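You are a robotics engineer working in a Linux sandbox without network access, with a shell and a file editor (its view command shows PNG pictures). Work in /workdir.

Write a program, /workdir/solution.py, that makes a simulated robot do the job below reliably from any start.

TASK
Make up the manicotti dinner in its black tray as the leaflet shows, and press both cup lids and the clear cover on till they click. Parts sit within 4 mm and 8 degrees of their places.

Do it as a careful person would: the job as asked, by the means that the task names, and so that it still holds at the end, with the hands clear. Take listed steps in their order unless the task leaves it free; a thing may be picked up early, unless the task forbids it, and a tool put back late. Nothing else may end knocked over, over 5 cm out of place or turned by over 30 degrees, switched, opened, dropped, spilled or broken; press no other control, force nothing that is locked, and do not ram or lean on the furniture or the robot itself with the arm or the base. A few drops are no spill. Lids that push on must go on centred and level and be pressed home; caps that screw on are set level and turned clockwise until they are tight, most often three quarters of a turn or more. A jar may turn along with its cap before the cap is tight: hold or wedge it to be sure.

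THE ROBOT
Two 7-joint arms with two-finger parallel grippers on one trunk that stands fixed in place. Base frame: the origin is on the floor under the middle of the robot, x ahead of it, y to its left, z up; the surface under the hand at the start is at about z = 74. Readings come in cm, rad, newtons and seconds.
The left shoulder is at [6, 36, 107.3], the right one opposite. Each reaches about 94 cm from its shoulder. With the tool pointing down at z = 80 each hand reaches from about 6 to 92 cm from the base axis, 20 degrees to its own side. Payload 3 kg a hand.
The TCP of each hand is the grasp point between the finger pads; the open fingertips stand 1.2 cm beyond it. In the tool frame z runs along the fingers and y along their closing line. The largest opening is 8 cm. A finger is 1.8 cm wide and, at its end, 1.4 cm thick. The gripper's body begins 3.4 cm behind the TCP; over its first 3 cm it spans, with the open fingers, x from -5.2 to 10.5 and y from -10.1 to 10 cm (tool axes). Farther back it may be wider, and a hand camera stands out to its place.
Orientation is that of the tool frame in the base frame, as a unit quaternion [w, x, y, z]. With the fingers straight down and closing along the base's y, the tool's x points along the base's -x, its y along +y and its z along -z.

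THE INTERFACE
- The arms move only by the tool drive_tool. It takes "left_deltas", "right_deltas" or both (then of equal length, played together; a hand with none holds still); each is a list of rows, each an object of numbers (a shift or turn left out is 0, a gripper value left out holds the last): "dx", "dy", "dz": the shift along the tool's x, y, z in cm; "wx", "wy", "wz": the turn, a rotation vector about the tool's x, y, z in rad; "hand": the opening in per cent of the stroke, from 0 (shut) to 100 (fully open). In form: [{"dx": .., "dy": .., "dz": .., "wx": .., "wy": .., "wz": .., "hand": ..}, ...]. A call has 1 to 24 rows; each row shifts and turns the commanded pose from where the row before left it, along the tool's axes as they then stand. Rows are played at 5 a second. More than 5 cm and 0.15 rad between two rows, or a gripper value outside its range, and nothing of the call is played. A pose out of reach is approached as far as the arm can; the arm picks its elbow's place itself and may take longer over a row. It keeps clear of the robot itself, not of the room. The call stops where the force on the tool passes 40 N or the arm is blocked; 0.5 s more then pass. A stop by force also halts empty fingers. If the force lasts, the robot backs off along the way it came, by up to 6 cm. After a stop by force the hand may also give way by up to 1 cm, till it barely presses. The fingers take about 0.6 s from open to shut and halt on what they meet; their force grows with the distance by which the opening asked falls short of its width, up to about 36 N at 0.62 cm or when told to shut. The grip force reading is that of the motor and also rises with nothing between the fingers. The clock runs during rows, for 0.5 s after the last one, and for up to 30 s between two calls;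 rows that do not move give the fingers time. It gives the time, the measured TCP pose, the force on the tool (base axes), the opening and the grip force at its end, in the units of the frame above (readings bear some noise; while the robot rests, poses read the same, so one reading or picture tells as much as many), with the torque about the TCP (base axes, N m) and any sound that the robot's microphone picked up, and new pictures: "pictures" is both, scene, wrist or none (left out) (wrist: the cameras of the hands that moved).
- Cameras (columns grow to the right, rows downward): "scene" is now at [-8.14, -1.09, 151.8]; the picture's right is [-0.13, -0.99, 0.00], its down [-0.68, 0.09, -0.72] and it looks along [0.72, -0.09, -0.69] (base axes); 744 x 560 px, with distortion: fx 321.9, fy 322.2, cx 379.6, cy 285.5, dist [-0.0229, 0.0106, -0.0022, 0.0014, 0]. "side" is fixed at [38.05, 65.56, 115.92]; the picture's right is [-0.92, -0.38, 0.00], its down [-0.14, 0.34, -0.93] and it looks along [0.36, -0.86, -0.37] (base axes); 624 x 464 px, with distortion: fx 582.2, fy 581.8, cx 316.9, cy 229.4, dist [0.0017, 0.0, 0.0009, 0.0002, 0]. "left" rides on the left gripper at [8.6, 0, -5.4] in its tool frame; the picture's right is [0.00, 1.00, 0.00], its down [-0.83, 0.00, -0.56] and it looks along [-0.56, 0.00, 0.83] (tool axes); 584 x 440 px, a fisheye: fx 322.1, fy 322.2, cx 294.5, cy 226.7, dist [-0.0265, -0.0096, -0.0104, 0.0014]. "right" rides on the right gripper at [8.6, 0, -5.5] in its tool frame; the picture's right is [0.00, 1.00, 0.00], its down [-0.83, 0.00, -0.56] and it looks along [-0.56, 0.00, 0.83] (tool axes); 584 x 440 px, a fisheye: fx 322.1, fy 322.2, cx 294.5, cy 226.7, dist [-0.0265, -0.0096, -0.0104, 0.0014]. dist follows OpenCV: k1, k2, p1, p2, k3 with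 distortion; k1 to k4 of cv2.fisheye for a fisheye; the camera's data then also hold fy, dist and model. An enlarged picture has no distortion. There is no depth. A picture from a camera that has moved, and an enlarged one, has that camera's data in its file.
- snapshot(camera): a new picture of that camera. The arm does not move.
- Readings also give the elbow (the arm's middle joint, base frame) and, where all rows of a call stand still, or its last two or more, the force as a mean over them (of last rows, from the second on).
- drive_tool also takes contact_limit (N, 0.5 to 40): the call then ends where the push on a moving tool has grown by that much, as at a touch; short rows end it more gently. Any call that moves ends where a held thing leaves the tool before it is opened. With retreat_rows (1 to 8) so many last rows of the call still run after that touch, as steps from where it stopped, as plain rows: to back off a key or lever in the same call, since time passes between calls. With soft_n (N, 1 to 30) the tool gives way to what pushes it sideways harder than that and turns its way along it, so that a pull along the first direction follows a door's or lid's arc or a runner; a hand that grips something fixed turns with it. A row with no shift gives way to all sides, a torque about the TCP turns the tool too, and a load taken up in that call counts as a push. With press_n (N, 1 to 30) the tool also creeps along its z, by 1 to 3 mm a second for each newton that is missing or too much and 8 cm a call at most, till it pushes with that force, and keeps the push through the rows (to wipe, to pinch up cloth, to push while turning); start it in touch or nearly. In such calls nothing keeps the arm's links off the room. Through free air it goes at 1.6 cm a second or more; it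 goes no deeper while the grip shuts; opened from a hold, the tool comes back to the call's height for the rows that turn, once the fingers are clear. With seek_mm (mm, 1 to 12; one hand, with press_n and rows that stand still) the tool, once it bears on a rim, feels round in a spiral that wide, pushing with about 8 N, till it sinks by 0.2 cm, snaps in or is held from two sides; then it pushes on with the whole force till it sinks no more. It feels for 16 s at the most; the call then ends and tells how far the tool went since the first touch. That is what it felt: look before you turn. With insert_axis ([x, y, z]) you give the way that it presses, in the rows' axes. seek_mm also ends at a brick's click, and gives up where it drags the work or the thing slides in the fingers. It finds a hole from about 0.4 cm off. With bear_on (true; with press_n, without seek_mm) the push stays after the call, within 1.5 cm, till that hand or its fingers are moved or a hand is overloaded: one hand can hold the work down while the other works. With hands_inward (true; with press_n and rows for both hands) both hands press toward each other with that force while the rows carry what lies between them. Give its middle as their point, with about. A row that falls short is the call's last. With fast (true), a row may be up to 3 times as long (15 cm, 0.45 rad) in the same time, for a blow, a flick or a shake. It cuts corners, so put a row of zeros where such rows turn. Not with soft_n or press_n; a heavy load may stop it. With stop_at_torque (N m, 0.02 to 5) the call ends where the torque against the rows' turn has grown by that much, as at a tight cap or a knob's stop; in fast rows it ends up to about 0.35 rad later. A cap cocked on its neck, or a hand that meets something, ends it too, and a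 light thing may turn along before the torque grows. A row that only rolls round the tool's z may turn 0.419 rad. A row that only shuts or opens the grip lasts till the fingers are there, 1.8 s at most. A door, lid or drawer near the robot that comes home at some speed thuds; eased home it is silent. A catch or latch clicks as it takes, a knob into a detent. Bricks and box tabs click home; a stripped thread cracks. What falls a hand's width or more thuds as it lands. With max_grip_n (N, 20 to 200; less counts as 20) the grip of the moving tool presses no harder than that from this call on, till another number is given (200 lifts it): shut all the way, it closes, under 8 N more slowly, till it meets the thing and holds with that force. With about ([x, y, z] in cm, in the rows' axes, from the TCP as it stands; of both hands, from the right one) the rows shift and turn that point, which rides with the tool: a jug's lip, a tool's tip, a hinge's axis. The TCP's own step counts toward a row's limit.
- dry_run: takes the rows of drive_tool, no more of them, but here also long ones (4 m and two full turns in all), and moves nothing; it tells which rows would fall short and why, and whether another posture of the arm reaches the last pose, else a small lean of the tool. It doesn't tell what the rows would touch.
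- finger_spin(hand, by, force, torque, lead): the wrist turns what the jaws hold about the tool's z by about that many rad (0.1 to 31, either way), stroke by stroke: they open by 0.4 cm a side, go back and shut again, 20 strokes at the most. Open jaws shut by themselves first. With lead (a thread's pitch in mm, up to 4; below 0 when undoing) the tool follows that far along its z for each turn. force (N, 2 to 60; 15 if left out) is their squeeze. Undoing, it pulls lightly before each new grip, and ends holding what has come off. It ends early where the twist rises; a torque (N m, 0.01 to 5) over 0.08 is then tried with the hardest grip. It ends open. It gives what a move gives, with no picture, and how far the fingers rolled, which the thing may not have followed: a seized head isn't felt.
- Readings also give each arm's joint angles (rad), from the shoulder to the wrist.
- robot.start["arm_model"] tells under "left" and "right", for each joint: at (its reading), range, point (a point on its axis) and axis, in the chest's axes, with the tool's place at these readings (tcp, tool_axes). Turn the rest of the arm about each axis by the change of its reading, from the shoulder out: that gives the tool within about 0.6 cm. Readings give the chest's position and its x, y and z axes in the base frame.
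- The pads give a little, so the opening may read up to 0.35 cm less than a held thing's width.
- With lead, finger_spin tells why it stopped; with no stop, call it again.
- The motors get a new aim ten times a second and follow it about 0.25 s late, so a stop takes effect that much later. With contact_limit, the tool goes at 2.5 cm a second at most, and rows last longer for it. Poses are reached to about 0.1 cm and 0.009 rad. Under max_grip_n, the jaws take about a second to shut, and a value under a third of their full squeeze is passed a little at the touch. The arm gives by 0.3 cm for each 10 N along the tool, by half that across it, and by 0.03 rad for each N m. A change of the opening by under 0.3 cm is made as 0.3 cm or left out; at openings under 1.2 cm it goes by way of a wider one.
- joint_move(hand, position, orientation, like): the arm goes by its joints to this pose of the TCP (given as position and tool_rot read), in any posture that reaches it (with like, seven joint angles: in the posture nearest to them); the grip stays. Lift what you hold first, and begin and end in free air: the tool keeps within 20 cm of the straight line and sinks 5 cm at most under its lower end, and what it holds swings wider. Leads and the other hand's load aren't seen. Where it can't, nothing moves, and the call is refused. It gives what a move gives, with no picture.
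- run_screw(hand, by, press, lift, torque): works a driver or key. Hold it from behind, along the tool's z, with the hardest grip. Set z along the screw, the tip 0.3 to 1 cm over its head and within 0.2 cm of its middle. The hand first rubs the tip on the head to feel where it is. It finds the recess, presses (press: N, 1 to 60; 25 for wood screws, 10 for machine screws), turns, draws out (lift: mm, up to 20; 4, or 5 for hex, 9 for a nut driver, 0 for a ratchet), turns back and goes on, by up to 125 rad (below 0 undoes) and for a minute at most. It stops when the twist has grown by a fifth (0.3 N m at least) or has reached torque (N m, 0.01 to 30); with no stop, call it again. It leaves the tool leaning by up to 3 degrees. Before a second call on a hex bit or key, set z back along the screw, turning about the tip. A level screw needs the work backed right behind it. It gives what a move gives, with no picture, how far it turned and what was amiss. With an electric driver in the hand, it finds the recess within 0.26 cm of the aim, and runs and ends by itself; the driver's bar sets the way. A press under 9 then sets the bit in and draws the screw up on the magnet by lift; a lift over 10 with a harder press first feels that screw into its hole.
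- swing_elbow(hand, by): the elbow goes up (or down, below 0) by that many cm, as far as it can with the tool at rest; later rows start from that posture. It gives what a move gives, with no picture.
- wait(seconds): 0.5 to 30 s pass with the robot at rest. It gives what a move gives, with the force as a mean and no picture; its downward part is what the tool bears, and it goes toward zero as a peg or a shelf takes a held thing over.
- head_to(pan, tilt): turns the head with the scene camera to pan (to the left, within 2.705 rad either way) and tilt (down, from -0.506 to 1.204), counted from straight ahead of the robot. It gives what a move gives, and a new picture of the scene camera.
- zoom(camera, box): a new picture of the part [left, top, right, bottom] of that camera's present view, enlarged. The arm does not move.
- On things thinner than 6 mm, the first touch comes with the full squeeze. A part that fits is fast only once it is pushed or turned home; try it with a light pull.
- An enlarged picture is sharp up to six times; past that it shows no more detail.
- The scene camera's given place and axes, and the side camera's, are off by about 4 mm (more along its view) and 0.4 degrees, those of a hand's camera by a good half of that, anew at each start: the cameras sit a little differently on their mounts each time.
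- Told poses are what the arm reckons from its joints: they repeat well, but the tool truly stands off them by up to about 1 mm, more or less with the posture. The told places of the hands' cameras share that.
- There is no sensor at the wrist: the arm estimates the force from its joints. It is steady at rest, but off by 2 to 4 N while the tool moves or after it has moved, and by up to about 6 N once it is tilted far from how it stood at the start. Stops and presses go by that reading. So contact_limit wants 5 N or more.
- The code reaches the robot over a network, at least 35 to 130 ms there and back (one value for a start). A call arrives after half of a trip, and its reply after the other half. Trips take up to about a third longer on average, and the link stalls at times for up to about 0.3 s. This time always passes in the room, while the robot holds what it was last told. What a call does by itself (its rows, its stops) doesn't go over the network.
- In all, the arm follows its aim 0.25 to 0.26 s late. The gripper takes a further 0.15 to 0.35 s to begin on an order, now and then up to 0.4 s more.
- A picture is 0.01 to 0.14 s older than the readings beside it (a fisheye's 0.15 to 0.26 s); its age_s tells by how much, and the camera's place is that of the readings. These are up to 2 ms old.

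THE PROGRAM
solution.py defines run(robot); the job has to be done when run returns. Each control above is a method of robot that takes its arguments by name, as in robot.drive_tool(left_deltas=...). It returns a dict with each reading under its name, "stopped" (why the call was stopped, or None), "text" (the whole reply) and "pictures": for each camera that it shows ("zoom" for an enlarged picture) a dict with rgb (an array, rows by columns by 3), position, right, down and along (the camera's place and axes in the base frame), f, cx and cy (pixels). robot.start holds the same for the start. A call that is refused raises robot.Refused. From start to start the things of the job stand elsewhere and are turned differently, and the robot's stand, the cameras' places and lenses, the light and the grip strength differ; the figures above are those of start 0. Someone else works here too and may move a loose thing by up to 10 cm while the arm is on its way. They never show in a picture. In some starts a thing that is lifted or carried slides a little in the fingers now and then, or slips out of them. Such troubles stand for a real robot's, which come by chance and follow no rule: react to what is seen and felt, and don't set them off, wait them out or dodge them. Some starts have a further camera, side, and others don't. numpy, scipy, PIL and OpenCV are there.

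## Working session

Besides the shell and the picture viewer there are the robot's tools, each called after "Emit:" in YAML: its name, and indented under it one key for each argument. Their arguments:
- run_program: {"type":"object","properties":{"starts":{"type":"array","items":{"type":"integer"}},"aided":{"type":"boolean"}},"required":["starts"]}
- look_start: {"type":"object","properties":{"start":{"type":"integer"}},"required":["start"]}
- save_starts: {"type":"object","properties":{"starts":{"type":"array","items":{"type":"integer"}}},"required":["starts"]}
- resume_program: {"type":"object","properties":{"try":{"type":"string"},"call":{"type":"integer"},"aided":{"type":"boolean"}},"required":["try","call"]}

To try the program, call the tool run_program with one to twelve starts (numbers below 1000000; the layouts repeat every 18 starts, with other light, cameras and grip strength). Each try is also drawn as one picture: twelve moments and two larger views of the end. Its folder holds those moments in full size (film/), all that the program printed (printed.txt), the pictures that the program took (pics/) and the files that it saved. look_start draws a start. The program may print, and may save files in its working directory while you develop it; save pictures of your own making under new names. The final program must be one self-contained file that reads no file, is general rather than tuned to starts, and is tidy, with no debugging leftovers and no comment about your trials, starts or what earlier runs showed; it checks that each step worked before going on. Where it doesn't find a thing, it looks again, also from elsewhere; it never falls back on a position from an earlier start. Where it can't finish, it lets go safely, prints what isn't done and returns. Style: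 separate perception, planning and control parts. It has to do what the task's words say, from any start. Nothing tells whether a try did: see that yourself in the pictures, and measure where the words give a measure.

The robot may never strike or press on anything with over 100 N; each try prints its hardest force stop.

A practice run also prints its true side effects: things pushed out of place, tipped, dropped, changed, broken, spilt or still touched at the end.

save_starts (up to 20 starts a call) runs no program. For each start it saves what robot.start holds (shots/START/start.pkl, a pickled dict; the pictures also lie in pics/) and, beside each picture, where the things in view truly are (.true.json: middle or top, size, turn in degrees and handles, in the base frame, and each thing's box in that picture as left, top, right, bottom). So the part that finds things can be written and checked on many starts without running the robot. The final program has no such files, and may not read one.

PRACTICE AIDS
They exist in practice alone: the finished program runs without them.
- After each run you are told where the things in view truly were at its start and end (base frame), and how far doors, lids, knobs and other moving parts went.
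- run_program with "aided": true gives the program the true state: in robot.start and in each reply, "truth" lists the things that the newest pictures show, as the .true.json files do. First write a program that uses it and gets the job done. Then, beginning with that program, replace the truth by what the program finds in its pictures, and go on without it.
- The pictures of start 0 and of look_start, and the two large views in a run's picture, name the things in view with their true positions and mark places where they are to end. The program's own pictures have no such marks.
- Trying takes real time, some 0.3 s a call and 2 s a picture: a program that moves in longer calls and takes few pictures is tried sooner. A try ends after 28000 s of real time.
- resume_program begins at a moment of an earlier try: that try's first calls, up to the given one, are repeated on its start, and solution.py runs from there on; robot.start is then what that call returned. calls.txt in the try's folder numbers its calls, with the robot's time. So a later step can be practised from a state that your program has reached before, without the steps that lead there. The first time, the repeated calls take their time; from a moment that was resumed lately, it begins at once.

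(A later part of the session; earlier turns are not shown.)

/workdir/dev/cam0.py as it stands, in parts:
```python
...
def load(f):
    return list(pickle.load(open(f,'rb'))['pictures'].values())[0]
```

Emit:
run_program:
  starts: [1,2,3,4,5,6]
  aided: true

```text
start 1: the program ran to its end; ended at 580 s after 469 calls; force stops 0; side effects: none; picture: runs/006_start1/film.png
truly, at the start (base frame, cm): frozen cheese manicotti middle [83.8, 22.9, 76.6], turned -87.0 degrees; frozen spinach manicotti middle [83.7, 12.5, 76.6], turned -94.0 degrees; frozen cheese manicotti middle [83.8, 17.7, 76.6], turned -88.0 degrees; frozen spinach manicotti middle [83.7, 7.3, 76.6], turned -92.0 degrees; frozen meatball middle [72.5, 22.0, 76.9], turned -90.0 degrees; frozen meatball middle [73.0, 15.2, 76.9], turned -40.0 degrees; frozen meatball middle [72.4, 8.4, 76.9], turned 10.0 degrees; marinara portion cup middle [64.2, 20.0, 77.0], turned -90.0 degrees; pesto portion cup middle [64.1, 10.4, 77.0], turned -90.0 degrees; portion cup lid middle [62.0, -10.5, 74.5], turned -107.0 degrees; portion cup lid middle [63.3, -18.9, 74.5], turned -83.0 degrees; dome cover middle [85.0, -42.8, 76.6], turned -7.0 degrees; prep board middle [75.9, 15.2, 74.6], turned -90.0 degrees; dinner tray middle [77.6, -14.0, 75.3], turned -90.0 degrees
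truly, at the end (base frame, cm): frozen cheese manicotti middle [80.9, -5.9, 76.9], turned -90.0 degrees; frozen spinach manicotti middle [80.1, -8.4, 75.8], turned -90.0 degrees; frozen cheese manicotti middle [80.3, -13.0, 75.8], turned -90.0 degrees; frozen spinach manicotti middle [80.3, -3.5, 75.7], turned -90.0 degrees; frozen meatball middle [72.3, -4.4, 76.1], turned -91.0 degrees; frozen meatball middle [72.3, -10.5, 76.1], turned -40.0 degrees; frozen meatball middle [72.3, -16.6, 76.1], turned 10.0 degrees; marinara portion cup middle [81.7, -23.3, 76.2], turned -89.0 degrees; pesto portion cup middle [73.6, -23.4, 76.2], turned -87.0 degrees; portion cup lid middle [73.6, -23.4, 77.9], turned -104.0 degrees; portion cup lid middle [81.7, -23.3, 77.9], turned -82.0 degrees; dome cover middle [77.7, -13.9, 78.6], turned -90.0 degrees
zen cheese manicotti right [80.3, -3.6, 78.5] tilt 0 -> [80.2, -3.75, 75.75] slack 2.0 s 3.2 pitch 0
go right [77.02 -3.82 76.29] -> [0.12 0.16 1.85] [-0.5, 1.6, 1.9] 2.7 stopped in row 2 (right hand): the force on the tool changed []
    off [0.1  0.05 2.75] -90.0 0 !!!
frozen meatball right [72.4, 8.4, 76.9] tilt 0 -> [72.2, -16.75, 76.12] slack 2.4 s 0.0 pitch 8
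go right [ 72.18 -16.77  76.05] -> [-0.09  0.06  0.46] [-2.7, 0.7, 2.0] 3.57 stopped in row 7 (right hand): the force on the tool changed []
    off [ 0.1   0.05 -0.02] 9.0 3 
frozen meatball left [73.0, 15.2, 76.9] tilt 0 -> [72.2, -10.649999999999999, 76.12] slack 2.1 s 0.0 pitch 12
go left [ 72.22 -10.68  76.07] -> [ 0.04 -0.05  0.55] [1.8, -0.2, 1.5] 3.57 stopped in row 7 (left hand): the force on the tool changed  []
    off [ 0.1   0.05 -0.02] -37.0 1 
frozen meatball left [72.5, 22.0, 76.9] tilt 0 -> [72.2, -4.55, 76.12] slack 2.4 s 0.0 pitch 0
go left [72.31 -4.58 76.18] -> [0.15 0.01 0.3 ] [1.8, -0.6, -0.3] 3.53 stopped in row 7 (left hand): the force on the tool changed  []
    off [ 0.1   0.05 -0.02] -91.0 1 
pesto portion cup right [64.1, 10.4, 77.0] tilt 0 -> [73.5, -23.45, 76.2] slack 5.9 s 0.0 pitch 0
go right [ 73.48 -23.42  77.73] -> [ 0.04 -0.03  0.26] [-1.6, 0.8, 1.8] 4.9 stopped in row 7 (right hand): the force on the tool changed []
    off [0.   0.05 0.  ] -90.0 0 
marinara portion cup right [64.2, 20.0, 77.0] tilt 0 -> [81.7, -23.45, 76.2] slack 1.4 s 0.0 pitch 8
go right [ 81.77 -23.48  77.75] -> [0.05 0.02 0.28] [-1.2, 0.7, 0.8] 4.9 stopped in row 7 (right hand): the force on the tool changed []
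    off [0.1  0.05 0.  ] -90.0 0 
portion cup lid right [63.3, -18.9, 74.5] tilt 0 -> [81.7, -23.45, 77.95] slack 3.6 s 0.0 pitch 0
go right [ 81.78 -23.46  78.55] -> [ 0.07 -0.08  0.32] [-0.5, 0.5, 2.9] 5.74 stopped in row 7 (right hand): the force on the tool changed []
   snap at 22
    off [ 0.2  -0.05 -0.05] -83.0 0 
portion cup lid right [62.0, -10.5, 74.5] tilt 0 -> [73.5, -23.45, 77.95] slack 11.6 s 0.0 pitch 0
go right [ 73.59 -23.46  78.55] -> [0.03 0.02 0.32] [-3.2, 1.1, 2.7] 5.74 stopped in row 7 (right hand): the force on the tool changed []
   snap at 30
    off [ 0.1  -0.05 -0.05] -105.0 0 
dome cover right [85.0, -42.8, 76.6] tilt 0 -> [77.6, -14, 78.65] slack 3.0 s 2.0 pitch 0
go right [ 77.56 -12.12  81.06] -> [0.01 0.05 0.23] [-1.8, 1.2, 1.1] 1.75 stopped in row 7 (right hand): the force on the tool changed []
   snap at 22
    off [ 0.1   0.1  -0.05] -90.0 0

start 2: the program ran to its end; ended at 700 s after 572 calls; force stops 0; side effects: none; picture: runs/006_start2/film.png
truly, at the start (base frame, cm): frozen cheese manicotti middle [82.8, 28.9, 76.6], turned -85.0 degrees; frozen spinach manicotti middle [83.1, 18.6, 76.6], turned -92.0 degrees; frozen cheese manicotti middle [82.9, 23.7, 76.6], turned -86.0 degrees; frozen spinach manicotti middle [83.2, 13.4, 76.6], turned -90.0 degrees; frozen meatball middle [71.5, 27.6, 76.9], turned -88.0 degrees; frozen meatball middle [72.3, 20.8, 76.9], turned -38.0 degrees; frozen meatball middle [71.9, 14.0, 76.9], turned 12.0 degrees; marinara portion cup middle [63.3, 25.4, 77.0], turned -88.0 degrees; pesto portion cup middle [63.6, 15.8, 77.0], turned -88.0 degrees; portion cup lid middle [62.3, -11.5, 74.5], turned -101.0 degrees; portion cup lid middle [61.8, -28.0, 74.5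], turned -75.0 degrees; dome cover middle [74.0, -48.4, 76.6], turned 4.0 degrees; prep board middle [75.2, 20.9, 74.6], turned -88.0 degrees; dinner tray middle [77.6, -14.0, 75.3], turned -90.0 degrees
truly, at the end (base frame, cm): frozen cheese manicotti middle [80.5, -3.7, 78.5], turned -90.0 degrees; frozen spinach manicotti middle [80.3, -8.3, 75.8], turned -90.0 degrees; frozen cheese manicotti middle [80.4, -12.9, 75.8], turned -90.0 degrees; frozen spinach manicotti middle [80.4, -3.6, 75.7], turned -90.0 degrees; frozen meatball middle [74.2, 7.8, 75.7], turned 91.0 degrees; frozen meatball middle [72.3, -4.4, 76.2], turned 64.0 degrees; frozen meatball middle [72.3, -10.6, 76.1], turned 14.0 degrees; marinara portion cup middle [81.9, -23.4, 76.2], turned -86.0 degrees; pesto portion cup middle [73.7, -23.3, 76.2], turned -88.0 degrees; portion cup lid middle [73.7, -23.3, 77.9], turned -101.0 degrees; portion cup lid middle [81.9, -23.4, 77.9], turned -75.0 degrees; dome cover middle [77.7, -14.0, 78.9], turned -90.0 degrees
 [2.12 7.43 4.07] [0.1, 1.7, -0.7] 3.53  ['left hand out of reach, approached as far as the arm can: row 1 (row 1: joint 1 at its end (1 is at the shoulder); short by 0.9 cm and 0.0 rad)']
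go left [72.43 -4.6  77.54] -> [1.89 7.49 4.27] [0.3, 1.7, -0.7] 3.53  ['left hand out of reach, approached as far as the arm can: row 1 (row 1: joint 1 at its end (1 is at the shoulder); short by 2.9 cm and 0.0 rad)']
go left [72.43 -4.6  75.99] -> [1.67 7.08 5.31] [-0.7, 1.5, 0.7] 3.53  ['left hand out of reach, approached as far as the arm can: row 3 (row 3: joint 1, 2 at its end (1 is at the shoulder); short by 0.4 cm and 0.0 rad)']
go left [72.43 -4.6  79.24] -> [1.67 7.08 2.07] [-0.7, 1.5, 1.0] 4.12  ['left hand out of reach, approached as far as the arm can: row 1 (row 1: joint 1, 2 at its end (1 is at the shoulder); short by 0.9 cm and 0.0 rad)']
go left [72.43 -4.6  81.24] -> [1.67 7.08 0.07] [-0.7, 1.4, 1.0] 7.99  ['left hand out of reach, approached as far as the arm can: row 1 (row 1: joint 1, 2 at its end (1 is at the shoulder); short by 3.6 cm and 0.0 rad)']
    off [0.   0.05 0.08] 64.0 103 
pesto portion cup right [63.6, 15.8, 77.0] tilt 0 -> [73.5, -23.45, 76.2] slack 2.8 s 0.0 pitch 0
go right [ 73.65 -23.4   77.72] -> [0.09 0.01 0.26] [-1.2, 0.2, 0.3] 4.91 stopped in row 7 (right hand): the force on the tool changed []
    off [0.1  0.05 0.  ] -88.0 0 
marinara portion cup left [63.3, 25.4, 77.0] tilt 0 -> [62.6, 14.8, 77.0] slack 19.7 s 0.0 pitch 0
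    off [ 0.4 -0.3  0. ] -89.0 0 !!!
marinara portion cup right [63.0, 14.5, 77.0] tilt 0 -> [81.7, -23.45, 76.2] slack 3.5 s 0.0 pitch 0
    off [0.1  0.05 0.  ] -86.0 0 
portion cup lid right [61.8, -28.0, 74.5] tilt 0 -> [81.7, -23.45, 77.95] slack 3.6 s 0.0 pitch 0
go right [ 81.88 -23.45  78.55] -> [0.05 0.04 0.29] [-1.0, 2.3, 2.0] 5.71 stopped in row 7 (right hand): the force on the tool changed []
   snap at 15
    off [ 0.2   0.05 -0.05] -75.0 0 
portion cup lid right [62.3, -11.5, 74.5] tilt 0 -> [73.5, -23.45, 77.95] slack 11.6 s 0.0 pitch 0
go right [ 73.6  -23.42  78.52] -> [0.12 0.09 0.36] [-0.1, 1.1, 1.4] 5.67 stopped in row 7 (right hand): the force on the tool changed []
   snap at 22
    off [ 0.2   0.05 -0.05] -101.0 0 
dome cover right [74.0, -48.4, 76.6] tilt 0 -> [77.6, -14, 78.65] slack 5.6 s 0.0 pitch 0
go right [ 77.61 -14.28  80.91] -> [0.05 0.05 0.55] [-0.7, 0.6, 2.2] 1.76 stopped in row 7 (right hand): the force on the tool changed []
!!! NO SNAP
    off [0.1  0.   0.25] -90.0 1

start 3: the program ran to its end; ended at 584 s after 482 calls; force stops 1, the hardest at 40 N; side effects: none; picture: runs/006_start3/film.png
truly, at the start (base frame, cm): frozen cheese manicotti middle [83.4, 22.2, 76.6], turned -99.0 degrees; frozen spinach manicotti middle [81.4, 12.0, 76.6], turned -106.0 degrees; frozen cheese manicotti middle [82.4, 17.1, 76.6], turned -100.0 degrees; frozen spinach manicotti middle [80.3, 6.9, 76.6], turned -104.0 degrees; frozen meatball middle [72.2, 23.4, 76.9], turned -102.0 degrees; frozen meatball middle [71.4, 16.7, 76.9], turned -52.0 degrees; frozen meatball middle [69.4, 10.1, 76.9], turned -2.0 degrees; marinara portion cup middle [63.6, 23.1, 77.0], turned -102.0 degrees; pesto portion cup middle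 [61.7, 13.7, 77.0], turned -102.0 degrees; portion cup lid middle [60.6, -10.1, 74.5], turned -86.0 degrees; portion cup lid middle [61.9, -24.0, 74.5], turned -78.0 degrees; dome cover middle [71.1, -43.7, 76.6], turned -8.0 degrees; dinner tray middle [77.6, -14.0, 75.3], turned -90.0 degrees; prep board middle [74.2, 16.1, 74.6], turned -102.0 degrees
truly, at the end (base frame, cm): frozen cheese manicotti middle [80.5, -3.7, 78.5], turned -90.0 degrees; frozen spinach manicotti middle [80.3, -8.2, 75.8], turned -90.0 degrees; frozen cheese manicotti middle [80.4, -13.0, 75.8], turned -90.0 degrees; frozen spinach manicotti middle [80.4, -3.5, 75.7], turned -90.0 degrees; frozen meatball middle [72.3, -4.5, 76.1], turned -102.0 degrees; frozen meatball middle [72.3, -10.6, 76.1], turned -52.0 degrees; frozen meatball middle [72.3, -16.7, 76.1], turned -2.0 degrees; marinara portion cup middle [81.9, -23.4, 76.2], turned -101.0 degrees; pesto portion cup middle [73.7, -23.4, 76.2], turned -102.0 degrees; portion cup lid middle [73.7, -23.4, 77.9], turned -86.0 degrees; portion cup lid middle [81.9, -23.4, 77.9], turned -78.0 degrees; dome cover middle [77.7, -14.0, 78.9], turned -90.0 degrees
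0.33] [-1.2, 0.9, 1.4] 5.75 stopped in row 7 (right hand): the force on the tool changed ['stops so far: 1, the hardest at 40 N']
   snap at 15
go right [ 73.66 -23.41  81.73] -> [-0.01  0.01 -0.97] [0.7, 1.2, -0.6] 6.26  ['stops so far: 1, the hardest at 40 N']
go right [ 73.66 -23.41  83.73] -> [-0.03  0.02 -0.03] [0.5, 0.3, -0.7] 7.99  ['stops so far: 1, the hardest at 40 N']
    off [ 0.2   0.05 -0.05] -86.0 0 
go right [ 73.65 -23.4   90.  ] -> [-0.2  -0.1  -0.06] [-0.2, -2.1, -0.3] 7.99  ['stops so far: 1, the hardest at 40 N']
go right [ 45. -55. 100.] -> [-0.34 -0.08 -0.6 ] [-1.7, -1.0, -0.7] 7.99  ['stops so far: 1, the hardest at 40 N']
go right [ 44.66 -55.08  99.4 ] -> [ 0.04 -0.01  0.05] [-1.0, -1.1, -0.4] 7.99  ['stops so far: 1, the hardest at 40 N']
go right [ 69.1 -39.7  87.2] -> [0.26 0.02 0.42] [-2.0, 0.0, 1.6] 7.99  ['stops so far: 1, the hardest at 40 N']
go right [ 71.1 -43.7  83.2] -> [0.09 0.09 0.06] [-1.1, -0.3, 0.7] 7.99  ['stops so far: 1, the hardest at 40 N']
dome cover right [71.1, -43.7, 76.6] tilt 0 -> [77.6, -14, 78.65] slack 5.6 s 0.0 pitch 0
go right [ 71.1 -43.7  82.2] -> [ 0.09 -0.01  0.  ] [-0.4, 1.2, -0.1] 5.51  ['stops so far: 1, the hardest at 40 N']
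go right [ 71.1 -43.7  79.2] -> [ 0.08  0.05 -0.02] [-0.2, 0.1, -0.1] 4.22  ['stops so far: 1, the hardest at 40 N']
go right [ 71.1  -43.7   84.85] -> [-0.01  0.04  0.02] [0.1, 0.2, -0.7] 1.73  ['stops so far: 1, the hardest at 40 N']
go right [ 77.6  -14.    84.85] -> [ 0.01 -0.03  0.18] [-1.5, -1.0, 0.8] 1.73  ['stops so far: 1, the hardest at 40 N']
go right [ 77.6  -14.    82.75] -> [0.11 0.03 0.08] [-0.5, 0.3, -0.9] 1.73  ['stops so far: 1, the hardest at 40 N']
go right [ 77.55 -14.06  82.48] -> [ 0.03 -0.06  0.05] [0.3, 0.6, -0.5] 1.73  ['stops so far: 1, the hardest at 40 N']
go right [ 77.55 -14.06  80.93] -> [ 0.03 -0.02  0.47] [-0.4, -0.7, 1.5] 1.73 stopped in row 7 (right hand): the force on the tool changed ['stops so far: 1, the hardest at 40 N']
!!! NO SNAP
go right [ 77.55 -14.06  84.18] -> [-0.01  0.02 -2.09] [-1.6, -0.3, -1.2] 2.24  ['stops so far: 1, the hardest at 40 N']
go right [ 77.55 -14.06  86.18] -> [-0.01 -0.01 -0.04] [0.0, -0.4, 0.5] 7.99  ['stops so far: 1, the hardest at 40 N']
    off [0.1  0.   0.25] -90.0 1 
go right [ 77.55 -14.06  90.  ] -> [-0.08 -0.08 -0.07] [0.8, -1.0, 0.4] 7.99  ['stops so far: 1, the hardest at 40 N']
go right [ 45. -55. 100.] -> [-0.25 -0.05 -0.68] [1.3, 0.9, -1.5] 7.99  ['stops so far: 1, the hardest at 40 N']

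start 4: the program ran to its end; ended at 645 s after 493 calls; force stops 0; side effects: none; picture: runs/006_start4/film.png
truly, at the start (base frame, cm): frozen cheese manicotti middle [80.1, 26.9, 76.6], turned -89.0 degrees; frozen spinach manicotti middle [79.8, 16.5, 76.6], turned -96.0 degrees; frozen cheese manicotti middle [80.0, 21.7, 76.6], turned -90.0 degrees; frozen spinach manicotti middle [79.6, 11.3, 76.6], turned -94.0 degrees; frozen meatball middle [68.8, 26.2, 76.9], turned -92.0 degrees; frozen meatball middle [69.2, 19.4, 76.9], turned -42.0 degrees; frozen meatball middle [68.4, 12.7, 76.9], turned 8.0 degrees; marinara portion cup middle [60.4, 24.5, 77.0], turned -92.0 degrees; pesto portion cup middle [60.1, 14.9, 77.0], turned -92.0 degrees; portion cup lid middle [63.2, -8.7, 74.5], turned -89.0 degrees; portion cup lid middle [62.0, -26.3, 74.5], turned -123.0 degrees; dome cover middle [74.9, -48.6, 76.6], turned -20.0 degrees; prep board middle [72.1, 19.3, 74.6], turned -92.0 degrees; dinner tray middle [77.6, -14.0, 75.3], turned -90.0 degrees
truly, at the end (base frame, cm): frozen cheese manicotti middle [80.7, -2.0, 76.5], turned 90.0 degrees; frozen spinach manicotti middle [80.3, -8.1, 75.8], turned -90.0 degrees; frozen cheese manicotti middle [80.2, -13.0, 75.8], turned -90.0 degrees; frozen spinach manicotti middle [80.2, -4.8, 76.5], turned -90.0 degrees; frozen meatball middle [72.3, -4.4, 76.1], turned -92.0 degrees; frozen meatball middle [72.3, -10.5, 76.1], turned -44.0 degrees; frozen meatball middle [72.3, -16.6, 76.1], turned 8.0 degrees; marinara portion cup middle [81.8, -23.2, 76.2], turned -90.0 degrees; pesto portion cup middle [73.6, -23.2, 76.2], turned -90.0 degrees; portion cup lid middle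 [73.6, -23.2, 77.9], turned -88.0 degrees; portion cup lid middle [81.8, -23.2, 77.9], turned -121.0 degrees; dome cover middle [77.7, -13.9, 78.6], turned -90.0 degrees
 force on the tool changed []
    off [0.   0.05 2.75] -90.0 0 !!!
frozen meatball right [68.4, 12.7, 76.9] tilt 0 -> [72.2, -16.75, 76.12] slack 2.0 s 0.0 pitch 4
go right [ 72.43 -16.85  76.07] -> [0.02 0.04 0.48] [0.4, 0.2, 0.7] 3.57 stopped in row 7 (right hand): the force on the tool changed []
    off [ 0.1  -0.05 -0.02] 10.0 3 
frozen meatball left [69.2, 19.4, 76.9] tilt 0 -> [72.2, -10.649999999999999, 76.12] slack 2.1 s 0.0 pitch 12
go left [ 72.41 -10.69  76.19] -> [ 0.04 -0.1   0.47] [-2.0, 0.4, 2.6] 3.57 stopped in row 7 (left hand): the force on the tool changed  []
    off [ 0.1   0.05 -0.02] -42.0 1 
frozen meatball left [68.8, 26.2, 76.9] tilt 0 -> [72.2, -4.55, 76.12] slack 2.4 s 0.0 pitch 0
go left [72.29 -4.55 76.17] -> [0.13 0.   0.32] [0.6, 0.4, 0.8] 3.54 stopped in row 7 (left hand): the force on the tool changed  []
    off [ 0.1   0.05 -0.02] -91.0 3 
pesto portion cup right [60.1, 14.9, 77.0] tilt 0 -> [73.5, -23.45, 76.2] slack 6.0 s 0.0 pitch 0
go right [ 73.68 -23.52  77.7 ] -> [0.15 0.05 0.31] [0.2, 0.8, 1.0] 4.74 stopped in row 7 (right hand): the force on the tool changed []
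    off [0.2  0.05 0.  ] -92.0 0 
marinara portion cup right [60.4, 24.5, 77.0] tilt 0 -> [81.7, -23.45, 76.2] slack 1.5 s 0.0 pitch 12
    off [0.1  0.05 0.  ] -92.0 0 
portion cup lid right [62.0, -26.3, 74.5] tilt 0 -> [81.7, -23.45, 77.95] slack 3.6 s 0.0 pitch 0
go right [ 81.83 -23.5   78.55] -> [0.14 0.07 0.34] [-0.8, -0.1, 0.8] 5.67 stopped in row 7 (right hand): the force on the tool changed []
   snap at 22
    off [ 0.2  -0.05 -0.05] -123.0 0 
portion cup lid right [63.2, -8.7, 74.5] tilt 0 -> [73.5, -23.45, 77.95] slack 11.6 s 0.0 pitch 0
go right [ 73.63 -23.46  78.48] -> [0.09 0.1  0.35] [0.3, 0.1, -0.4] 5.76 stopped in row 7 (right hand): the force on the tool changed []
   snap at 22
    off [ 0.1  -0.15 -0.05] -87.0 0 
dome cover right [74.9, -48.6, 76.6] tilt 0 -> [77.6, -14, 78.65] slack 5.6 s 0.0 pitch 0
!!! SLID dome cover [0.21 0.04 2.49] [0.33 0.04 2.54] -90.0 5 1.74 1.77
go right [ 77.56 -14.33  80.94] -> [0.1  0.2  2.01] [-1.3, -0.1, 0.1] 1.77 stopped in row 3 (right hand): the force on the tool changed []
!!! NO SNAP
    off [0.   0.4  0.25] -90.0 1 !!!
dome cover right [77.6, -13.6, 78.9] tilt 1 -> [77.6, -14, 78.65] slack 5.5 s 0.0 pitch 0
go right [ 77.67 -13.86  81.  ] -> [0.11 0.05 0.53] [-0.8, 0.2, -0.1] 1.74 stopped in row 7 (right hand): the force on the tool changed []
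   snap at 15
    off [ 0.1   0.1  -0.05] -90.0 0

start 5: the program ran to its end; ended at 634 s after 517 calls; force stops 1, the hardest at 40 N; side effects: none; picture: runs/006_start5/film.png
truly, at the start (base frame, cm): frozen cheese manicotti middle [84.8, 27.8, 76.6], turned -79.0 degrees; frozen spinach manicotti middle [86.2, 17.6, 76.6], turned -86.0 degrees; frozen cheese manicotti middle [85.5, 22.7, 76.6], turned -80.0 degrees; frozen spinach manicotti middle [87.0, 12.4, 76.6], turned -84.0 degrees; frozen meatball middle [73.7, 25.2, 76.9], turned -82.0 degrees; frozen meatball middle [75.3, 18.6, 76.9], turned -32.0 degrees; frozen meatball middle [75.7, 11.8, 76.9], turned 18.0 degrees; marinara portion cup middle [65.8, 22.1, 77.0], turned -82.0 degrees; pesto portion cup middle [67.2, 12.6, 77.0], turned -82.0 degrees; portion cup lid middle [59.5, -7.6, 74.5], turned -93.0 degrees; portion cup lid middle [61.6, -27.2, 74.5], turned -119.0 degrees; dome cover middle [77.4, -46.1, 76.6], turned 3.0 degrees; dinner tray middle [77.6, -14.0, 75.3], turned -90.0 degrees; prep board middle [78.2, 19.0, 74.6], turned -82.0 degrees
truly, at the end (base frame, cm): frozen cheese manicotti middle [80.7, -3.6, 78.5], turned -89.0 degrees; frozen spinach manicotti middle [80.4, -3.6, 75.7], turned -90.0 degrees; frozen cheese manicotti middle [80.3, -12.9, 75.8], turned 91.0 degrees; frozen spinach manicotti middle [80.4, -17.5, 75.8], turned -90.0 degrees; frozen meatball middle [72.3, -4.5, 76.2], turned -82.0 degrees; frozen meatball middle [72.3, -10.5, 76.1], turned -30.0 degrees; frozen meatball middle [72.3, -16.6, 76.1], turned 17.0 degrees; marinara portion cup middle [81.9, -23.3, 76.2], turned -81.0 degrees; pesto portion cup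 middle [73.7, -23.4, 76.2], turned -81.0 degrees; portion cup lid middle [73.7, -23.4, 77.9], turned -93.0 degrees; portion cup lid middle [81.9, -23.3, 77.9], turned -119.0 degrees; dome cover middle [77.7, -13.9, 78.9], turned -90.0 degrees
0.34] [-1.2, 0.7, 0.1] 5.74 stopped in row 7 (right hand): the force on the tool changed ['stops so far: 1, the hardest at 40 N']
   snap at 15
go right [ 73.68 -23.53  81.76] -> [-0.04 -0.09 -1.16] [-0.5, 0.4, -2.2] 6.23  ['stops so far: 1, the hardest at 40 N']
go right [ 73.68 -23.53  83.76] -> [-0.04  0.03  0.09] [-0.1, 1.2, -2.7] 7.94  ['stops so far: 1, the hardest at 40 N']
    off [ 0.2   0.05 -0.05] -93.0 0 
go right [ 73.67 -23.52  90.  ] -> [-0.15 -0.06  0.01] [-0.1, 1.0, -1.3] 7.94  ['stops so far: 1, the hardest at 40 N']
go right [ 45. -55. 100.] -> [-0.37  0.08 -0.73] [-2.4, 1.2, -0.9] 7.94  ['stops so far: 1, the hardest at 40 N']
go right [ 44.63 -54.92  99.27] -> [-0.11 -0.08 -0.01] [-0.8, 1.5, -1.7] 7.94  ['stops so far: 1, the hardest at 40 N']
go right [ 75.4 -42.1  87.2] -> [ 0.23 -0.13  0.64] [-1.3, 0.1, -1.0] 7.94  ['stops so far: 1, the hardest at 40 N']
go right [ 77.4 -46.1  83.2] -> [-0.01  0.04 -0.04] [-1.1, 0.9, -0.4] 7.94  ['stops so far: 1, the hardest at 40 N']
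dome cover right [77.4, -46.1, 76.6] tilt 0 -> [77.6, -14, 78.65] slack 5.6 s 0.0 pitch 0
go right [ 77.4 -46.1  82.2] -> [ 0.04  0.   -0.03] [-0.2, 1.4, -0.7] 5.17  ['stops so far: 1, the hardest at 40 N']
go right [ 77.4 -46.1  79.2] -> [ 0.06  0.11 -0.05] [0.7, 0.5, 0.2] 4.45  ['stops so far: 1, the hardest at 40 N']
go right [ 77.4  -46.1   84.85] -> [-0.04 -0.01 -0.09] [-0.4, 1.6, -1.9] 1.75  ['stops so far: 1, the hardest at 40 N']
go right [ 77.6  -14.    84.85] -> [ 0.25 -0.12  0.34] [-1.6, 0.1, -2.7] 1.75  ['stops so far: 1, the hardest at 40 N']
go right [ 77.6  -14.    82.75] -> [0.05 0.07 0.01] [-0.4, 1.2, -0.8] 1.75  ['stops so far: 1, the hardest at 40 N']
go right [ 77.58 -14.11  82.41] -> [0.06 0.1  0.01] [-0.6, 1.1, 0.9] 1.75  ['stops so far: 1, the hardest at 40 N']
go right [ 77.58 -14.11  80.86] -> [0.07 0.04 0.54] [-0.3, 0.8, -0.5] 1.75 stopped in row 7 (right hand): the force on the tool changed ['stops so far: 1, the hardest at 40 N']
!!! NO SNAP
go right [ 77.58 -14.11  84.11] -> [ 0.06  0.1  -2.17] [-0.9, 0.9, -0.7] 2.24  ['stops so far: 1, the hardest at 40 N']
go right [ 77.58 -14.11  86.11] -> [-0.09 -0.12  0.  ] [-1.2, 1.2, -0.7] 7.94  ['stops so far: 1, the hardest at 40 N']
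    off [0.1  0.1  0.25] -90.0 1 
go right [ 77.55 -14.15  90.  ] -> [-0.09 -0.12 -0.1 ] [-0.4, 0.1, -1.7] 7.94  ['stops so far: 1, the hardest at 40 N']
go right [ 45. -55. 100.] -> [-0.63  0.09 -0.85] [0.8, 1.6, -1.3] 7.94  ['stops so far: 1, the hardest at 40 N']

start 6: the program ran to its end; ended at 635 s after 490 calls; force stops 0; side effects: none; picture: runs/006_start6/film.png
truly, at the start (base frame, cm): frozen cheese manicotti middle [83.0, 29.9, 76.6], turned -71.0 degrees; frozen spinach manicotti middle [85.8, 19.9, 76.6], turned -78.0 degrees; frozen cheese manicotti middle [84.4, 24.9, 76.6], turned -72.0 degrees; frozen spinach manicotti middle [87.2, 14.9, 76.6], turned -76.0 degrees; frozen meatball middle [72.4, 25.9, 76.9], turned -74.0 degrees; frozen meatball middle [74.8, 19.5, 76.9], turned -24.0 degrees; frozen meatball middle [76.1, 12.8, 76.9], turned 26.0 degrees; marinara portion cup middle [64.9, 21.7, 77.0], turned -74.0 degrees; pesto portion cup middle [67.5, 12.5, 77.0], turned -74.0 degrees; portion cup lid middle [60.8, -7.1, 74.5], turned -60.0 degrees; portion cup lid middle [62.3, -24.0, 74.5], turned -92.0 degrees; dome cover middle [73.0, -44.9, 76.6], turned -7.0 degrees; dinner tray middle [77.6, -14.0, 75.3], turned -90.0 degrees; prep board middle [77.6, 20.3, 74.6], turned -74.0 degrees
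truly, at the end (base frame, cm): frozen cheese manicotti middle [80.9, -6.0, 76.9], turned -90.0 degrees; frozen spinach manicotti middle [80.3, -8.5, 75.8], turned -90.0 degrees; frozen cheese manicotti middle [80.4, -13.0, 75.8], turned -90.0 degrees; frozen spinach manicotti middle [80.4, -3.6, 75.7], turned -90.0 degrees; frozen meatball middle [72.3, -4.5, 76.1], turned -74.0 degrees; frozen meatball middle [72.3, -10.6, 76.1], turned -24.0 degrees; frozen meatball middle [72.3, -16.7, 76.2], turned 26.0 degrees; marinara portion cup middle [81.9, -23.4, 76.2], turned -74.0 degrees; pesto portion cup middle [73.7, -23.4, 76.2], turned -73.0 degrees; portion cup lid middle [73.7, -23.4, 77.9], turned -59.0 degrees; portion cup lid middle [81.9, -23.4, 77.9], turned -92.0 degrees; dome cover middle [77.7, -14.0, 78.6], turned -90.0 degrees
 tool changed []
    off [0.1  0.15 2.75] -90.0 0 !!!
frozen meatball left [76.1, 12.8, 76.9] tilt 0 -> [72.2, -4.55, 76.12] slack 2.4 s 0.0 pitch 0
    off [ 0.1   0.05 -0.02] 26.0 3 
frozen meatball right [72.3, -4.5, 76.1] tilt 3 -> [72.2, -16.75, 76.12] slack 6.5 s 0.0 pitch 0
go right [72.3  -4.5  76.35] -> [-0.03  0.03  1.46] [1.5, -0.4, 2.2] 5.55 stopped in row 5 (right hand): the force on the tool changed []
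!!! SLID frozen meatball [-0.05 -0.04  1.59] [-0.09 -0.07  1.64] 26.0 3 3.36 3.36
go right [ 72.11 -16.68  77.51] -> [ 0.06 -0.01  0.32] [1.2, -1.3, 1.4] 3.36 stopped in row 7 (right hand): the force on the tool changed []
    off [0.   0.05 0.08] 26.0 5 
frozen meatball left [74.8, 19.5, 76.9] tilt 0 -> [72.2, -10.649999999999999, 76.12] slack 2.1 s 0.0 pitch 12
go left [ 72.23 -10.66  76.13] -> [-0.04 -0.03  0.44] [-1.0, -1.7, 0.0] 3.55 stopped in row 7 (left hand): the force on the tool changed  []
    off [ 0.    0.05 -0.02] -24.0 3 
frozen meatball left [72.4, 25.9, 76.9] tilt 0 -> [72.2, -4.55, 76.12] slack 2.4 s 0.0 pitch 0
go left [72.3  -4.64 76.09] -> [-0.03  0.    0.33] [0.2, 0.2, -0.7] 3.57 stopped in row 7 (left hand): the force on the tool changed  []
    off [0.1  0.05 0.08] -75.0 3 
pesto portion cup right [67.5, 12.5, 77.0] tilt 0 -> [73.5, -23.45, 76.2] slack 2.0 s 0.0 pitch 0
go right [ 73.45 -23.49  77.63] -> [ 0.04 -0.01  0.29] [1.7, -0.2, 0.2] 4.81 stopped in row 7 (right hand): the force on the tool changed []
    off [ 0.   -0.05  0.  ] -74.0 0 
marinara portion cup right [64.9, 21.7, 77.0] tilt 0 -> [81.7, -23.45, 76.2] slack 1.2 s 0.0 pitch 15
go right [ 81.8  -23.44  77.85] -> [-0.08 -0.03  0.2 ] [3.0, -1.2, 0.6] 4.86 stopped in row 7 (right hand): the force on the tool changed []
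    off [0.   0.05 0.  ] -74.0 0 
portion cup lid right [62.3, -24.0, 74.5] tilt 0 -> [81.7, -23.45, 77.95] slack 3.6 s 0.0 pitch 0
   snap at 22
    off [ 0.2   0.05 -0.05] -92.0 0 
portion cup lid right [60.8, -7.1, 74.5] tilt 0 -> [73.5, -23.45, 77.95] slack 11.6 s 0.0 pitch 0
go right [ 73.49 -23.41  78.65] -> [ 0.02 -0.04  0.35] [2.0, -1.5, 2.3] 5.7 stopped in row 7 (right hand): the force on the tool changed []
   snap at 30
    off [ 0.2   0.05 -0.05] -59.0 0 
dome cover right [73.0, -44.9, 76.6] tilt 0 -> [77.6, -14, 78.65] slack 5.6 s 0.0 pitch 0
go right [ 77.64 -14.08  80.9 ] -> [0.08 0.01 0.26] [0.3, -0.7, 1.3] 1.75 stopped in row 7 (right hand): the force on the tool changed []
   snap at 22
    off [ 0.1   0.   -0.05] -90.0 0
```

```bash
cd /workdir; for s in 1 2 3 4 5 6; do echo "== $s"; grep -E '!!!|NO PLAN|lies|out of reach|40 N' runs/006_start$s/printed.txt | grep -v "\['stops so far[^,]*, the hardest at 40 N'\]$" | cut -c1-190 | head -9; done; head -12 runs/006_start1/printed.txt | cut -c1-170; grep -n -m1 -B4 "stops so far" runs/006_start3/printed.txt runs/006_start5/printed.txt | cut -c1-200
```

```text
== 1
!!! MISSED frozen spinach manicotti 0.08 [80.3, -3.7, 75.8]
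!!! MISSED frozen spinach manicotti 0.0 [80.4, -3.7, 75.7]
!!! MISSED frozen spinach manicotti 0.0 [80.4, -3.6, 75.7]
!!! MISSED frozen spinach manicotti 0.0 [80.4, -3.5, 75.8]
!!! MISSED frozen spinach manicotti 0.08 [80.4, -3.5, 75.8]
!!! SLID frozen spinach manicotti [-3.12  0.06  1.97] [-3.15  0.01 -0.67] -90.0 1 2.7 2.7
    off [0.   0.05 2.75] -91.0 0 !!!
    off [-0.1  -0.15  2.75] -90.0 0 !!!
    off [ 0.   -0.05  2.75] -90.0 0 !!!
== 2
!!! LOST frozen spinach manicotti leg 0 [80.04, 13.41, 80.9] 1.37 stopped in row 4 (left hand): the held thing left the tool; the commanded pose is now the measured one
   lies {'name': 'frozen spinach manicotti', 'centre': [82.3, 13.6, 76.6], 'size': [2.7, 10.0, 2.7], 'yaw': -91.0, 'tilt': 8, 'foot_top_z': [75.1, 78.1]}
!!! MOVED frozen spinach manicotti [82.3, 13.6, 76.6] [82.3, 13.6, 76.6] [85.2, 14.5, 76.6] -83.0 59.2
!!! LOST frozen spinach manicotti leg 1 [79.42, 4.6, 81.06] 1.84 stopped in row 5 (left hand): the held thing left the tool; the commanded pose is now the measured one
   lies {'name': 'frozen spinach manicotti', 'centre': [82.6, 7.9, 75.4], 'size': [2.7, 10.0, 2.7], 'yaw': -79.0, 'tilt': 12, 'foot_top_z': [73.8, 77.0]}
!!! SLID frozen spinach manicotti [-2.93 -0.08  1.86] [-2.91 -0.08  1.84] -88.0 6 2.66 2.66
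!!! MISSED frozen spinach manicotti 0.0 [80.4, -3.5, 75.8]
!!! MISSED frozen spinach manicotti 0.0 [80.4, -3.5, 75.7]
!!! SLID frozen spinach manicotti [-3.36 -0.22  2.12] [-3.73 -0.07 -0.57] -91.0 1 2.72 2.72
== 3
!!! MISSED frozen spinach manicotti 0.03 [80.3, -3.6, 75.8]
!!! MISSED frozen spinach manicotti 0.1 [80.3, -3.6, 75.8]
!!! MISSED frozen spinach manicotti 0.0 [80.4, -3.6, 75.7]
!!! MISSED frozen spinach manicotti 0.0 [80.4, -3.6, 75.7]
!!! MISSED frozen spinach manicotti 0.0 [80.4, -3.6, 75.7]
!!! SLID frozen spinach manicotti [-3.11 -0.05  2.13] [-2.87  0.01 -0.66] -90.0 0 2.69 2.69
    off [-0.1   0.15  2.75] -90.0 0 !!!
    off [ 0.   -0.15  2.75] -90.0 0 !!!
    off [ 0.   -0.05  2.75] -90.0 0 !!!
== 4
!!! MISSED frozen spinach manicotti 0.0 [80.3, -3.8, 75.7]
!!! MISSED frozen spinach manicotti 0.0 [80.4, -3.7, 75.8]
!!! MISSED frozen spinach manicotti 0.0 [80.4, -3.7, 75.7]
!!! MISSED frozen spinach manicotti 0.0 [80.4, -3.6, 75.7]
!!! MISSED frozen spinach manicotti 0.06 [80.4, -3.5, 75.8]
!!! SLID frozen spinach manicotti [-3.37 -0.09  2.11] [-3.25  0.06 -0.62] -90.0 0 2.7 2.7
    off [ 0.2  -0.15  2.75] -90.0 0 !!!
    off [ 0.2  -0.25  2.75] -90.0 0 !!!
    off [0.   0.05 2.75] -90.0 0 !!!
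== 5
!!! MISSED frozen spinach manicotti 0.0 [80.3, -3.5, 75.8]
!!! MISSED frozen spinach manicotti 0.0 [80.3, -3.5, 75.7]
!!! MISSED frozen spinach manicotti 0.0 [80.3, -3.6, 75.7]
!!! MISSED frozen spinach manicotti 0.0 [80.4, -3.5, 75.7]
!!! MISSED frozen spinach manicotti 0.0 [80.4, -3.5, 75.7]
    off [-0.1  -5.25  0.75] 90.0 105 !!!
!!! SLID frozen cheese manicotti [-1.82 -0.01  0.99] [-1.82 -0.03  0.92] 89.0 121 2.66 2.66
    off [ 0.1  -0.15  2.75] -90.0 0 !!!
    off [0.   0.15 2.75] -90.0 0 !!!
== 6
!!! MISSED frozen spinach manicotti 0.0 [80.4, -3.7, 75.8]
!!! MISSED frozen spinach manicotti 0.0 [80.4, -3.6, 75.7]
!!! MISSED frozen spinach manicotti 0.0 [80.4, -3.6, 75.7]
!!! MISSED frozen spinach manicotti 0.04 [80.4, -3.6, 75.8]
!!! MISSED frozen spinach manicotti 0.0 [80.4, -3.6, 75.7]
!!! SLID frozen spinach manicotti [-3.25 -0.01  1.91] [-3.26 -0.06 -0.81] -91.0 0 2.72 2.72
    off [0.1  0.05 2.75] -90.0 0 !!!
    off [ 0.1  -0.15  2.75] -90.0 0 !!!
    off [0.1  0.05 2.75] -90.0 0 !!!
frozen spinach manicotti left [83.7, 7.3, 76.6] tilt 0 -> [80.2, -3.75, 75.75] slack 1.9 s 3.2 pitch 12
go left [76.98 -3.82 76.28] -> [ 0.04 -0.05  0.34] [1.2, -0.8, -0.1] 2.66 stopped in row 7 (left hand): the force on the tool changed  []
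    off [ 0.1  -0.05  0.05] -89.0 0 
frozen spinach manicotti right [80.3, -3.8, 75.8] tilt 0 -> [80.2, -17.549999999999997, 75.75] slack 2.0 s 3.2 pitch 0
go right [77.1  -3.86 76.55] -> [0.05 0.03 1.25] [-0.4, 1.2, 2.1] 3.76 stopped in row 5 (right hand): the force on the tool changed []
!!! MISSED frozen spinach manicotti 0.08 [80.3, -3.7, 75.8]
grip 3.8000000000000003 [77.09, -3.76, 78.32] [0.002, -0.006, 1.0, 0.001] [-0.4, 1.4, 0.5] 3.76 0.1 None {}
frozen spinach manicotti right [80.3, -3.7, 75.8] tilt 0 -> [80.2, -17.549999999999997, 75.75] slack 1.9 s 3.2 pitch 0
go right [77.1  -3.76 76.55] -> [0.04 0.08 1.24] [0.7, 0.2, 1.1] 3.69 stopped in row 6 (right hand): the force on the tool changed []
!!! MISSED frozen spinach manicotti 0.0 [80.4, -3.7, 75.7]
grip 3.8000000000000003 [77.21, -3.73, 78.3] [0.002, -0.005, 1.0, 0.001] [0.4, 0.9, 0.2] 3.8 0.1 None {}
frozen spinach manicotti right [80.4, -3.7, 75.8] tilt 0 -> [80.2, -17.549999999999997, 75.75] slack 1.9 s 3.2 pitch 0
runs/006_start3/printed.txt-12-frozen spinach manicotti right [80.3, -3.6, 75.8] tilt 0 -> [80.2, -17.549999999999997, 75.75] slack 1.9 s 3.2 pitch 0
runs/006_start3/printed.txt-13-go right [77.1  -3.54 76.55] -> [-0.02  0.01  1.24] [1.6, -1.6, 0.5] 3.94 stopped in row 6 (right hand): the force on the tool changed []
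runs/006_start3/printed.txt-14-!!! MISSED frozen spinach manicotti 0.0 [80.4, -3.6, 75.7]
runs/006_start3/printed.txt-15-grip 3.8000000000000003 [77.19, -3.54, 78.33] [0.001, 0.01, 1.0, 0.001] [-0.4, -1.0, 0.5] 3.81 0.0 None {}
runs/006_start3/printed.txt:16:go right [77.11 -3.54 85.  ] -> [0.09 0.02 0.46] [-0.8, -0.3, 0.4] 3.81  ['stops so far: 1, the hardest at 40 N']
--
runs/006_start5/printed.txt-17-frozen spinach manicotti right [80.3, -3.5, 75.8] tilt 0 -> [80.2, -8.35, 75.75] slack 1.8 s 3.2 pitch 0
runs/006_start5/printed.txt-18-go right [77.1  -3.5  76.55] -> [0.01 0.01 1.23] [-0.2, 0.2, -0.3] 3.76 stopped in row 6 (right hand): the force on the tool changed []
runs/006_start5/printed.txt-19-!!! MISSED frozen spinach manicotti 0.0 [80.3, -3.6, 75.7]
runs/006_start5/printed.txt-20-grip 3.8000000000000003 [77.33, -3.56, 78.3] [0.001, 0.003, 1.0, 0.001] [0.5, -0.2, -1.1] 3.8 0.1 None {}
runs/006_start5/printed.txt:21:go right [77.1  -3.51 85.  ] -> [ 0.12 -0.1   0.4 ] [-1.1, 1.1, -2.5] 3.8  ['stops so far: 1, the hardest at 40 N']
```

```bash
cd /workdir; grep -E '!!!|NO PLAN|lies|slack' runs/006_start2/printed.txt | cut -c1-175 | head -42; python3 -c "
import pickle
L=pickle.load(open('runs/006_start2/log.pkl','rb'))
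for e in L:
    if e['hand']=='left' and e['tag'] in('look1','cal') or 'survey'==e['tag']: print(e['tag'],e['state']['left_position'],e['state']['left_joint angles'],e['state']['left_elbow'])
"
```

```text
frozen spinach manicotti left [83.2, 13.4, 76.6] tilt 0 -> [80.2, -3.75, 75.75] slack 1.9 s 3.2 pitch 12
!!! LOST frozen spinach manicotti leg 0 [80.04, 13.41, 80.9] 1.37 stopped in row 4 (left hand): the held thing left the tool; the commanded pose is now the measured one
   lies {'name': 'frozen spinach manicotti', 'centre': [82.3, 13.6, 76.6], 'size': [2.7, 10.0, 2.7], 'yaw': -91.0, 'tilt': 8, 'foot_top_z': [75.1, 78.1]}
!!! MOVED frozen spinach manicotti [82.3, 13.6, 76.6] [82.3, 13.6, 76.6] [85.2, 14.5, 76.6] -83.0 59.2
frozen spinach manicotti left [85.2, 14.5, 76.6] tilt 35 -> [80.2, -3.75, 75.75] slack 1.9 s 3.2 pitch 12
!!! LOST frozen spinach manicotti leg 1 [79.42, 4.6, 81.06] 1.84 stopped in row 5 (left hand): the held thing left the tool; the commanded pose is now the measured one
   lies {'name': 'frozen spinach manicotti', 'centre': [82.6, 7.9, 75.4], 'size': [2.7, 10.0, 2.7], 'yaw': -79.0, 'tilt': 12, 'foot_top_z': [73.8, 77.0]}
frozen spinach manicotti left [82.6, 7.9, 75.4] tilt 12 -> [80.2, -3.75, 75.75] slack 1.9 s 3.2 pitch 12
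!!! SLID frozen spinach manicotti [-2.93 -0.08  1.86] [-2.91 -0.08  1.84] -88.0 6 2.66 2.66
frozen spinach manicotti right [80.3, -3.7, 75.8] tilt 2 -> [80.2, -17.549999999999997, 75.75] slack 1.9 s 3.2 pitch 0
!!! MISSED frozen spinach manicotti 0.0 [80.4, -3.5, 75.8]
frozen spinach manicotti right [80.3, -3.6, 75.8] tilt 0 -> [80.2, -17.549999999999997, 75.75] slack 1.9 s 3.2 pitch 0
!!! MISSED frozen spinach manicotti 0.0 [80.4, -3.5, 75.7]
frozen spinach manicotti left [83.1, 18.6, 76.6] tilt 0 -> [80.2, -3.75, 75.75] slack 1.9 s 3.2 pitch 12
frozen spinach manicotti right [80.1, -3.6, 75.8] tilt 0 -> [80.2, -8.35, 75.75] slack 2.1 s 3.2 pitch 0
!!! SLID frozen spinach manicotti [-3.36 -0.22  2.12] [-3.73 -0.07 -0.57] -91.0 1 2.72 2.72
frozen cheese manicotti left [82.9, 23.8, 76.6] tilt 0 -> [80.2, -3.75, 75.75] slack 1.9 s 3.2 pitch 12
!!! LOST frozen cheese manicotti leg 1 [79.35, 12.72, 80.99] 0.61 stopped in row 5 (left hand): the held thing left the tool; the commanded pose is now the measured one
   lies {'name': 'frozen cheese manicotti', 'centre': [81.7, 17.7, 76.6], 'size': [2.7, 10.0, 2.7], 'yaw': -82.0, 'tilt': 14, 'foot_top_z': [75.0, 78.2]}
frozen cheese manicotti left [81.7, 17.7, 76.6] tilt 14 -> [80.2, -3.75, 75.75] slack 1.9 s 3.2 pitch 12
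!!! SLID frozen cheese manicotti [-2.88  0.04  1.43] [-3.04 -0.03  1.27] -84.0 1 2.72 2.66
    off [0.3  0.05 2.75] -86.0 0 !!!
frozen cheese manicotti right [80.5, -3.7, 78.5] tilt 0 -> [80.2, -12.95, 75.75] slack 2.2 s 3.2 pitch 0
frozen cheese manicotti left [82.8, 29.0, 76.6] tilt 0 -> [80.2, -3.75, 75.75] slack 1.9 s 3.2 pitch 12
    off [0.3  0.05 2.75] -86.0 0 !!!
frozen cheese manicotti right [80.5, -3.7, 78.5] tilt 0 -> [80.2, -3.75, 75.75] slack 2.0 s 3.2 pitch 0
    off [ 0.2  -0.05  2.75] -90.0 0 !!!
frozen cheese manicotti right [80.4, -3.8, 78.5] tilt 0 -> [80.2, -3.75, 75.75] slack 2.0 s 3.2 pitch 0
    off [0.1  0.05 2.75] -90.0 0 !!!
frozen cheese manicotti right [80.3, -3.7, 78.5] tilt 0 -> [80.2, -3.75, 75.75] slack 2.0 s 3.2 pitch 0
    off [0.   0.05 2.75] -90.0 0 !!!
frozen cheese manicotti right [80.2, -3.7, 78.5] tilt 0 -> [80.2, -3.75, 75.75] slack 2.0 s 3.2 pitch 0
    off [0.   0.05 2.75] -90.0 0 !!!
frozen cheese manicotti right [80.2, -3.7, 78.5] tilt 0 -> [80.2, -3.75, 75.75] slack 2.0 s 3.2 pitch 0
    off [ 0.   -0.05  2.75] -90.0 0 !!!
frozen meatball left [71.9, 14.0, 76.9] tilt 0 -> [72.2, -4.55, 76.12] slack 2.4 s 0.0 pitch 0
frozen meatball right [72.3, -4.6, 76.2] tilt 4 -> [72.2, -16.75, 76.12] slack 6.6 s 0.0 pitch 0
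frozen meatball left [72.3, 20.8, 76.9] tilt 0 -> [72.2, -10.649999999999999, 76.12] slack 2.1 s 0.0 pitch 12
    off [ 0.1  -6.05  0.08] 13.0 6 !!!
frozen meatball right [72.3, -16.7, 76.2] tilt 6 -> [72.2, -10.649999999999999, 76.12] slack 9.0 s 0.0 pitch 0
!!! SLID frozen meatball [ 0.28 -0.03  0.37] [ 0.2  -0.07  0.37] 13.0 3 3.56 3.56
frozen meatball left [71.5, 27.6, 76.9] tilt 0 -> [72.2, -4.55, 76.12] slack 2.4 s 0.0 pitch 0
survey [44.9, 52.02, 100.04] [-0.152, -0.293, -0.239, 2.578, -0.091, 0.85, -0.321] [4.19, 37.67, 139.91]
cal [71.97, -0.1, 88.05] [0.421, 0.866, 0.117, 1.253, -0.105, 1.03, 0.552] [32.41, 23.08, 121.5]
cal [69.96, -2.03, 86.02] [0.248, 0.784, 0.325, 1.587, -0.236, 0.567, -0.237] [32.31, 26.6, 124.19]
cal [65.95, 3.96, 90.08] [0.326, 0.764, 0.227, 1.351, -0.159, 1.309, 0.052] [31.61, 25.41, 124.61]
look1 [78.0, 17.54, 85.28] [0.236, 0.773, 0.024, 1.553, -0.117, 0.614, 0.346] [33.2, 29.3, 124.12]
look1 [77.35, 17.91, 85.51] [0.25, 0.747, 0.003, 1.595, -0.089, 0.595, 0.311] [32.7, 29.19, 124.9]
look1 [79.96, 18.04, 85.34] [0.278, 0.829, -0.038, 1.45, -0.072, 0.665, 0.431] [33.8, 28.42, 122.6]
look1 [79.74, 13.65, 83.94] [0.375, 0.901, -0.087, 1.353, -0.07, 0.723, 0.632] [34.09, 25.7, 120.51]
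look1 [79.61, 24.83, 85.06] [0.278, 0.789, -0.145, 1.541, 0.094, 0.623, 0.141] [33.4, 29.41, 123.8]
look1 [79.15, 29.94, 85.71] [0.36, 0.766, -0.314, 1.606, 0.286, 0.604, 0.066] [32.71, 28.7, 124.59]
look1 [79.22, 25.12, 85.76] [0.482, 0.806, -0.386, 1.555, 0.29, 0.646, 0.264] [32.29, 25.69, 123.72]
look1 [79.17, 36.52, 86.42] [0.443, 0.798, -0.52, 1.62, 0.545, 0.628, -0.129] [32.7, 27.89, 124.21]
look1 [73.65, 20.43, 86.75] [0.733, 0.775, -0.607, 1.628, 0.55, 0.867, 0.007] [29.19, 21.5, 125.09]
look1 [72.97, 27.81, 86.83] [2.512, -0.777, -2.321, 1.847, -0.972, 0.663, 0.831] [30.7, 46.49, 125.92]
look1 [71.61, 34.13, 87.88] [2.107, -1.379, -1.693, 1.751, -1.412, 1.346, 0.787] [28.99, 58.59, 112.29]
look1 [63.74, 31.25, 89.36] [1.951, -1.29, -1.656, 2.058, -1.379, 1.29, 0.937] [24.98, 61.31, 115.4]
```

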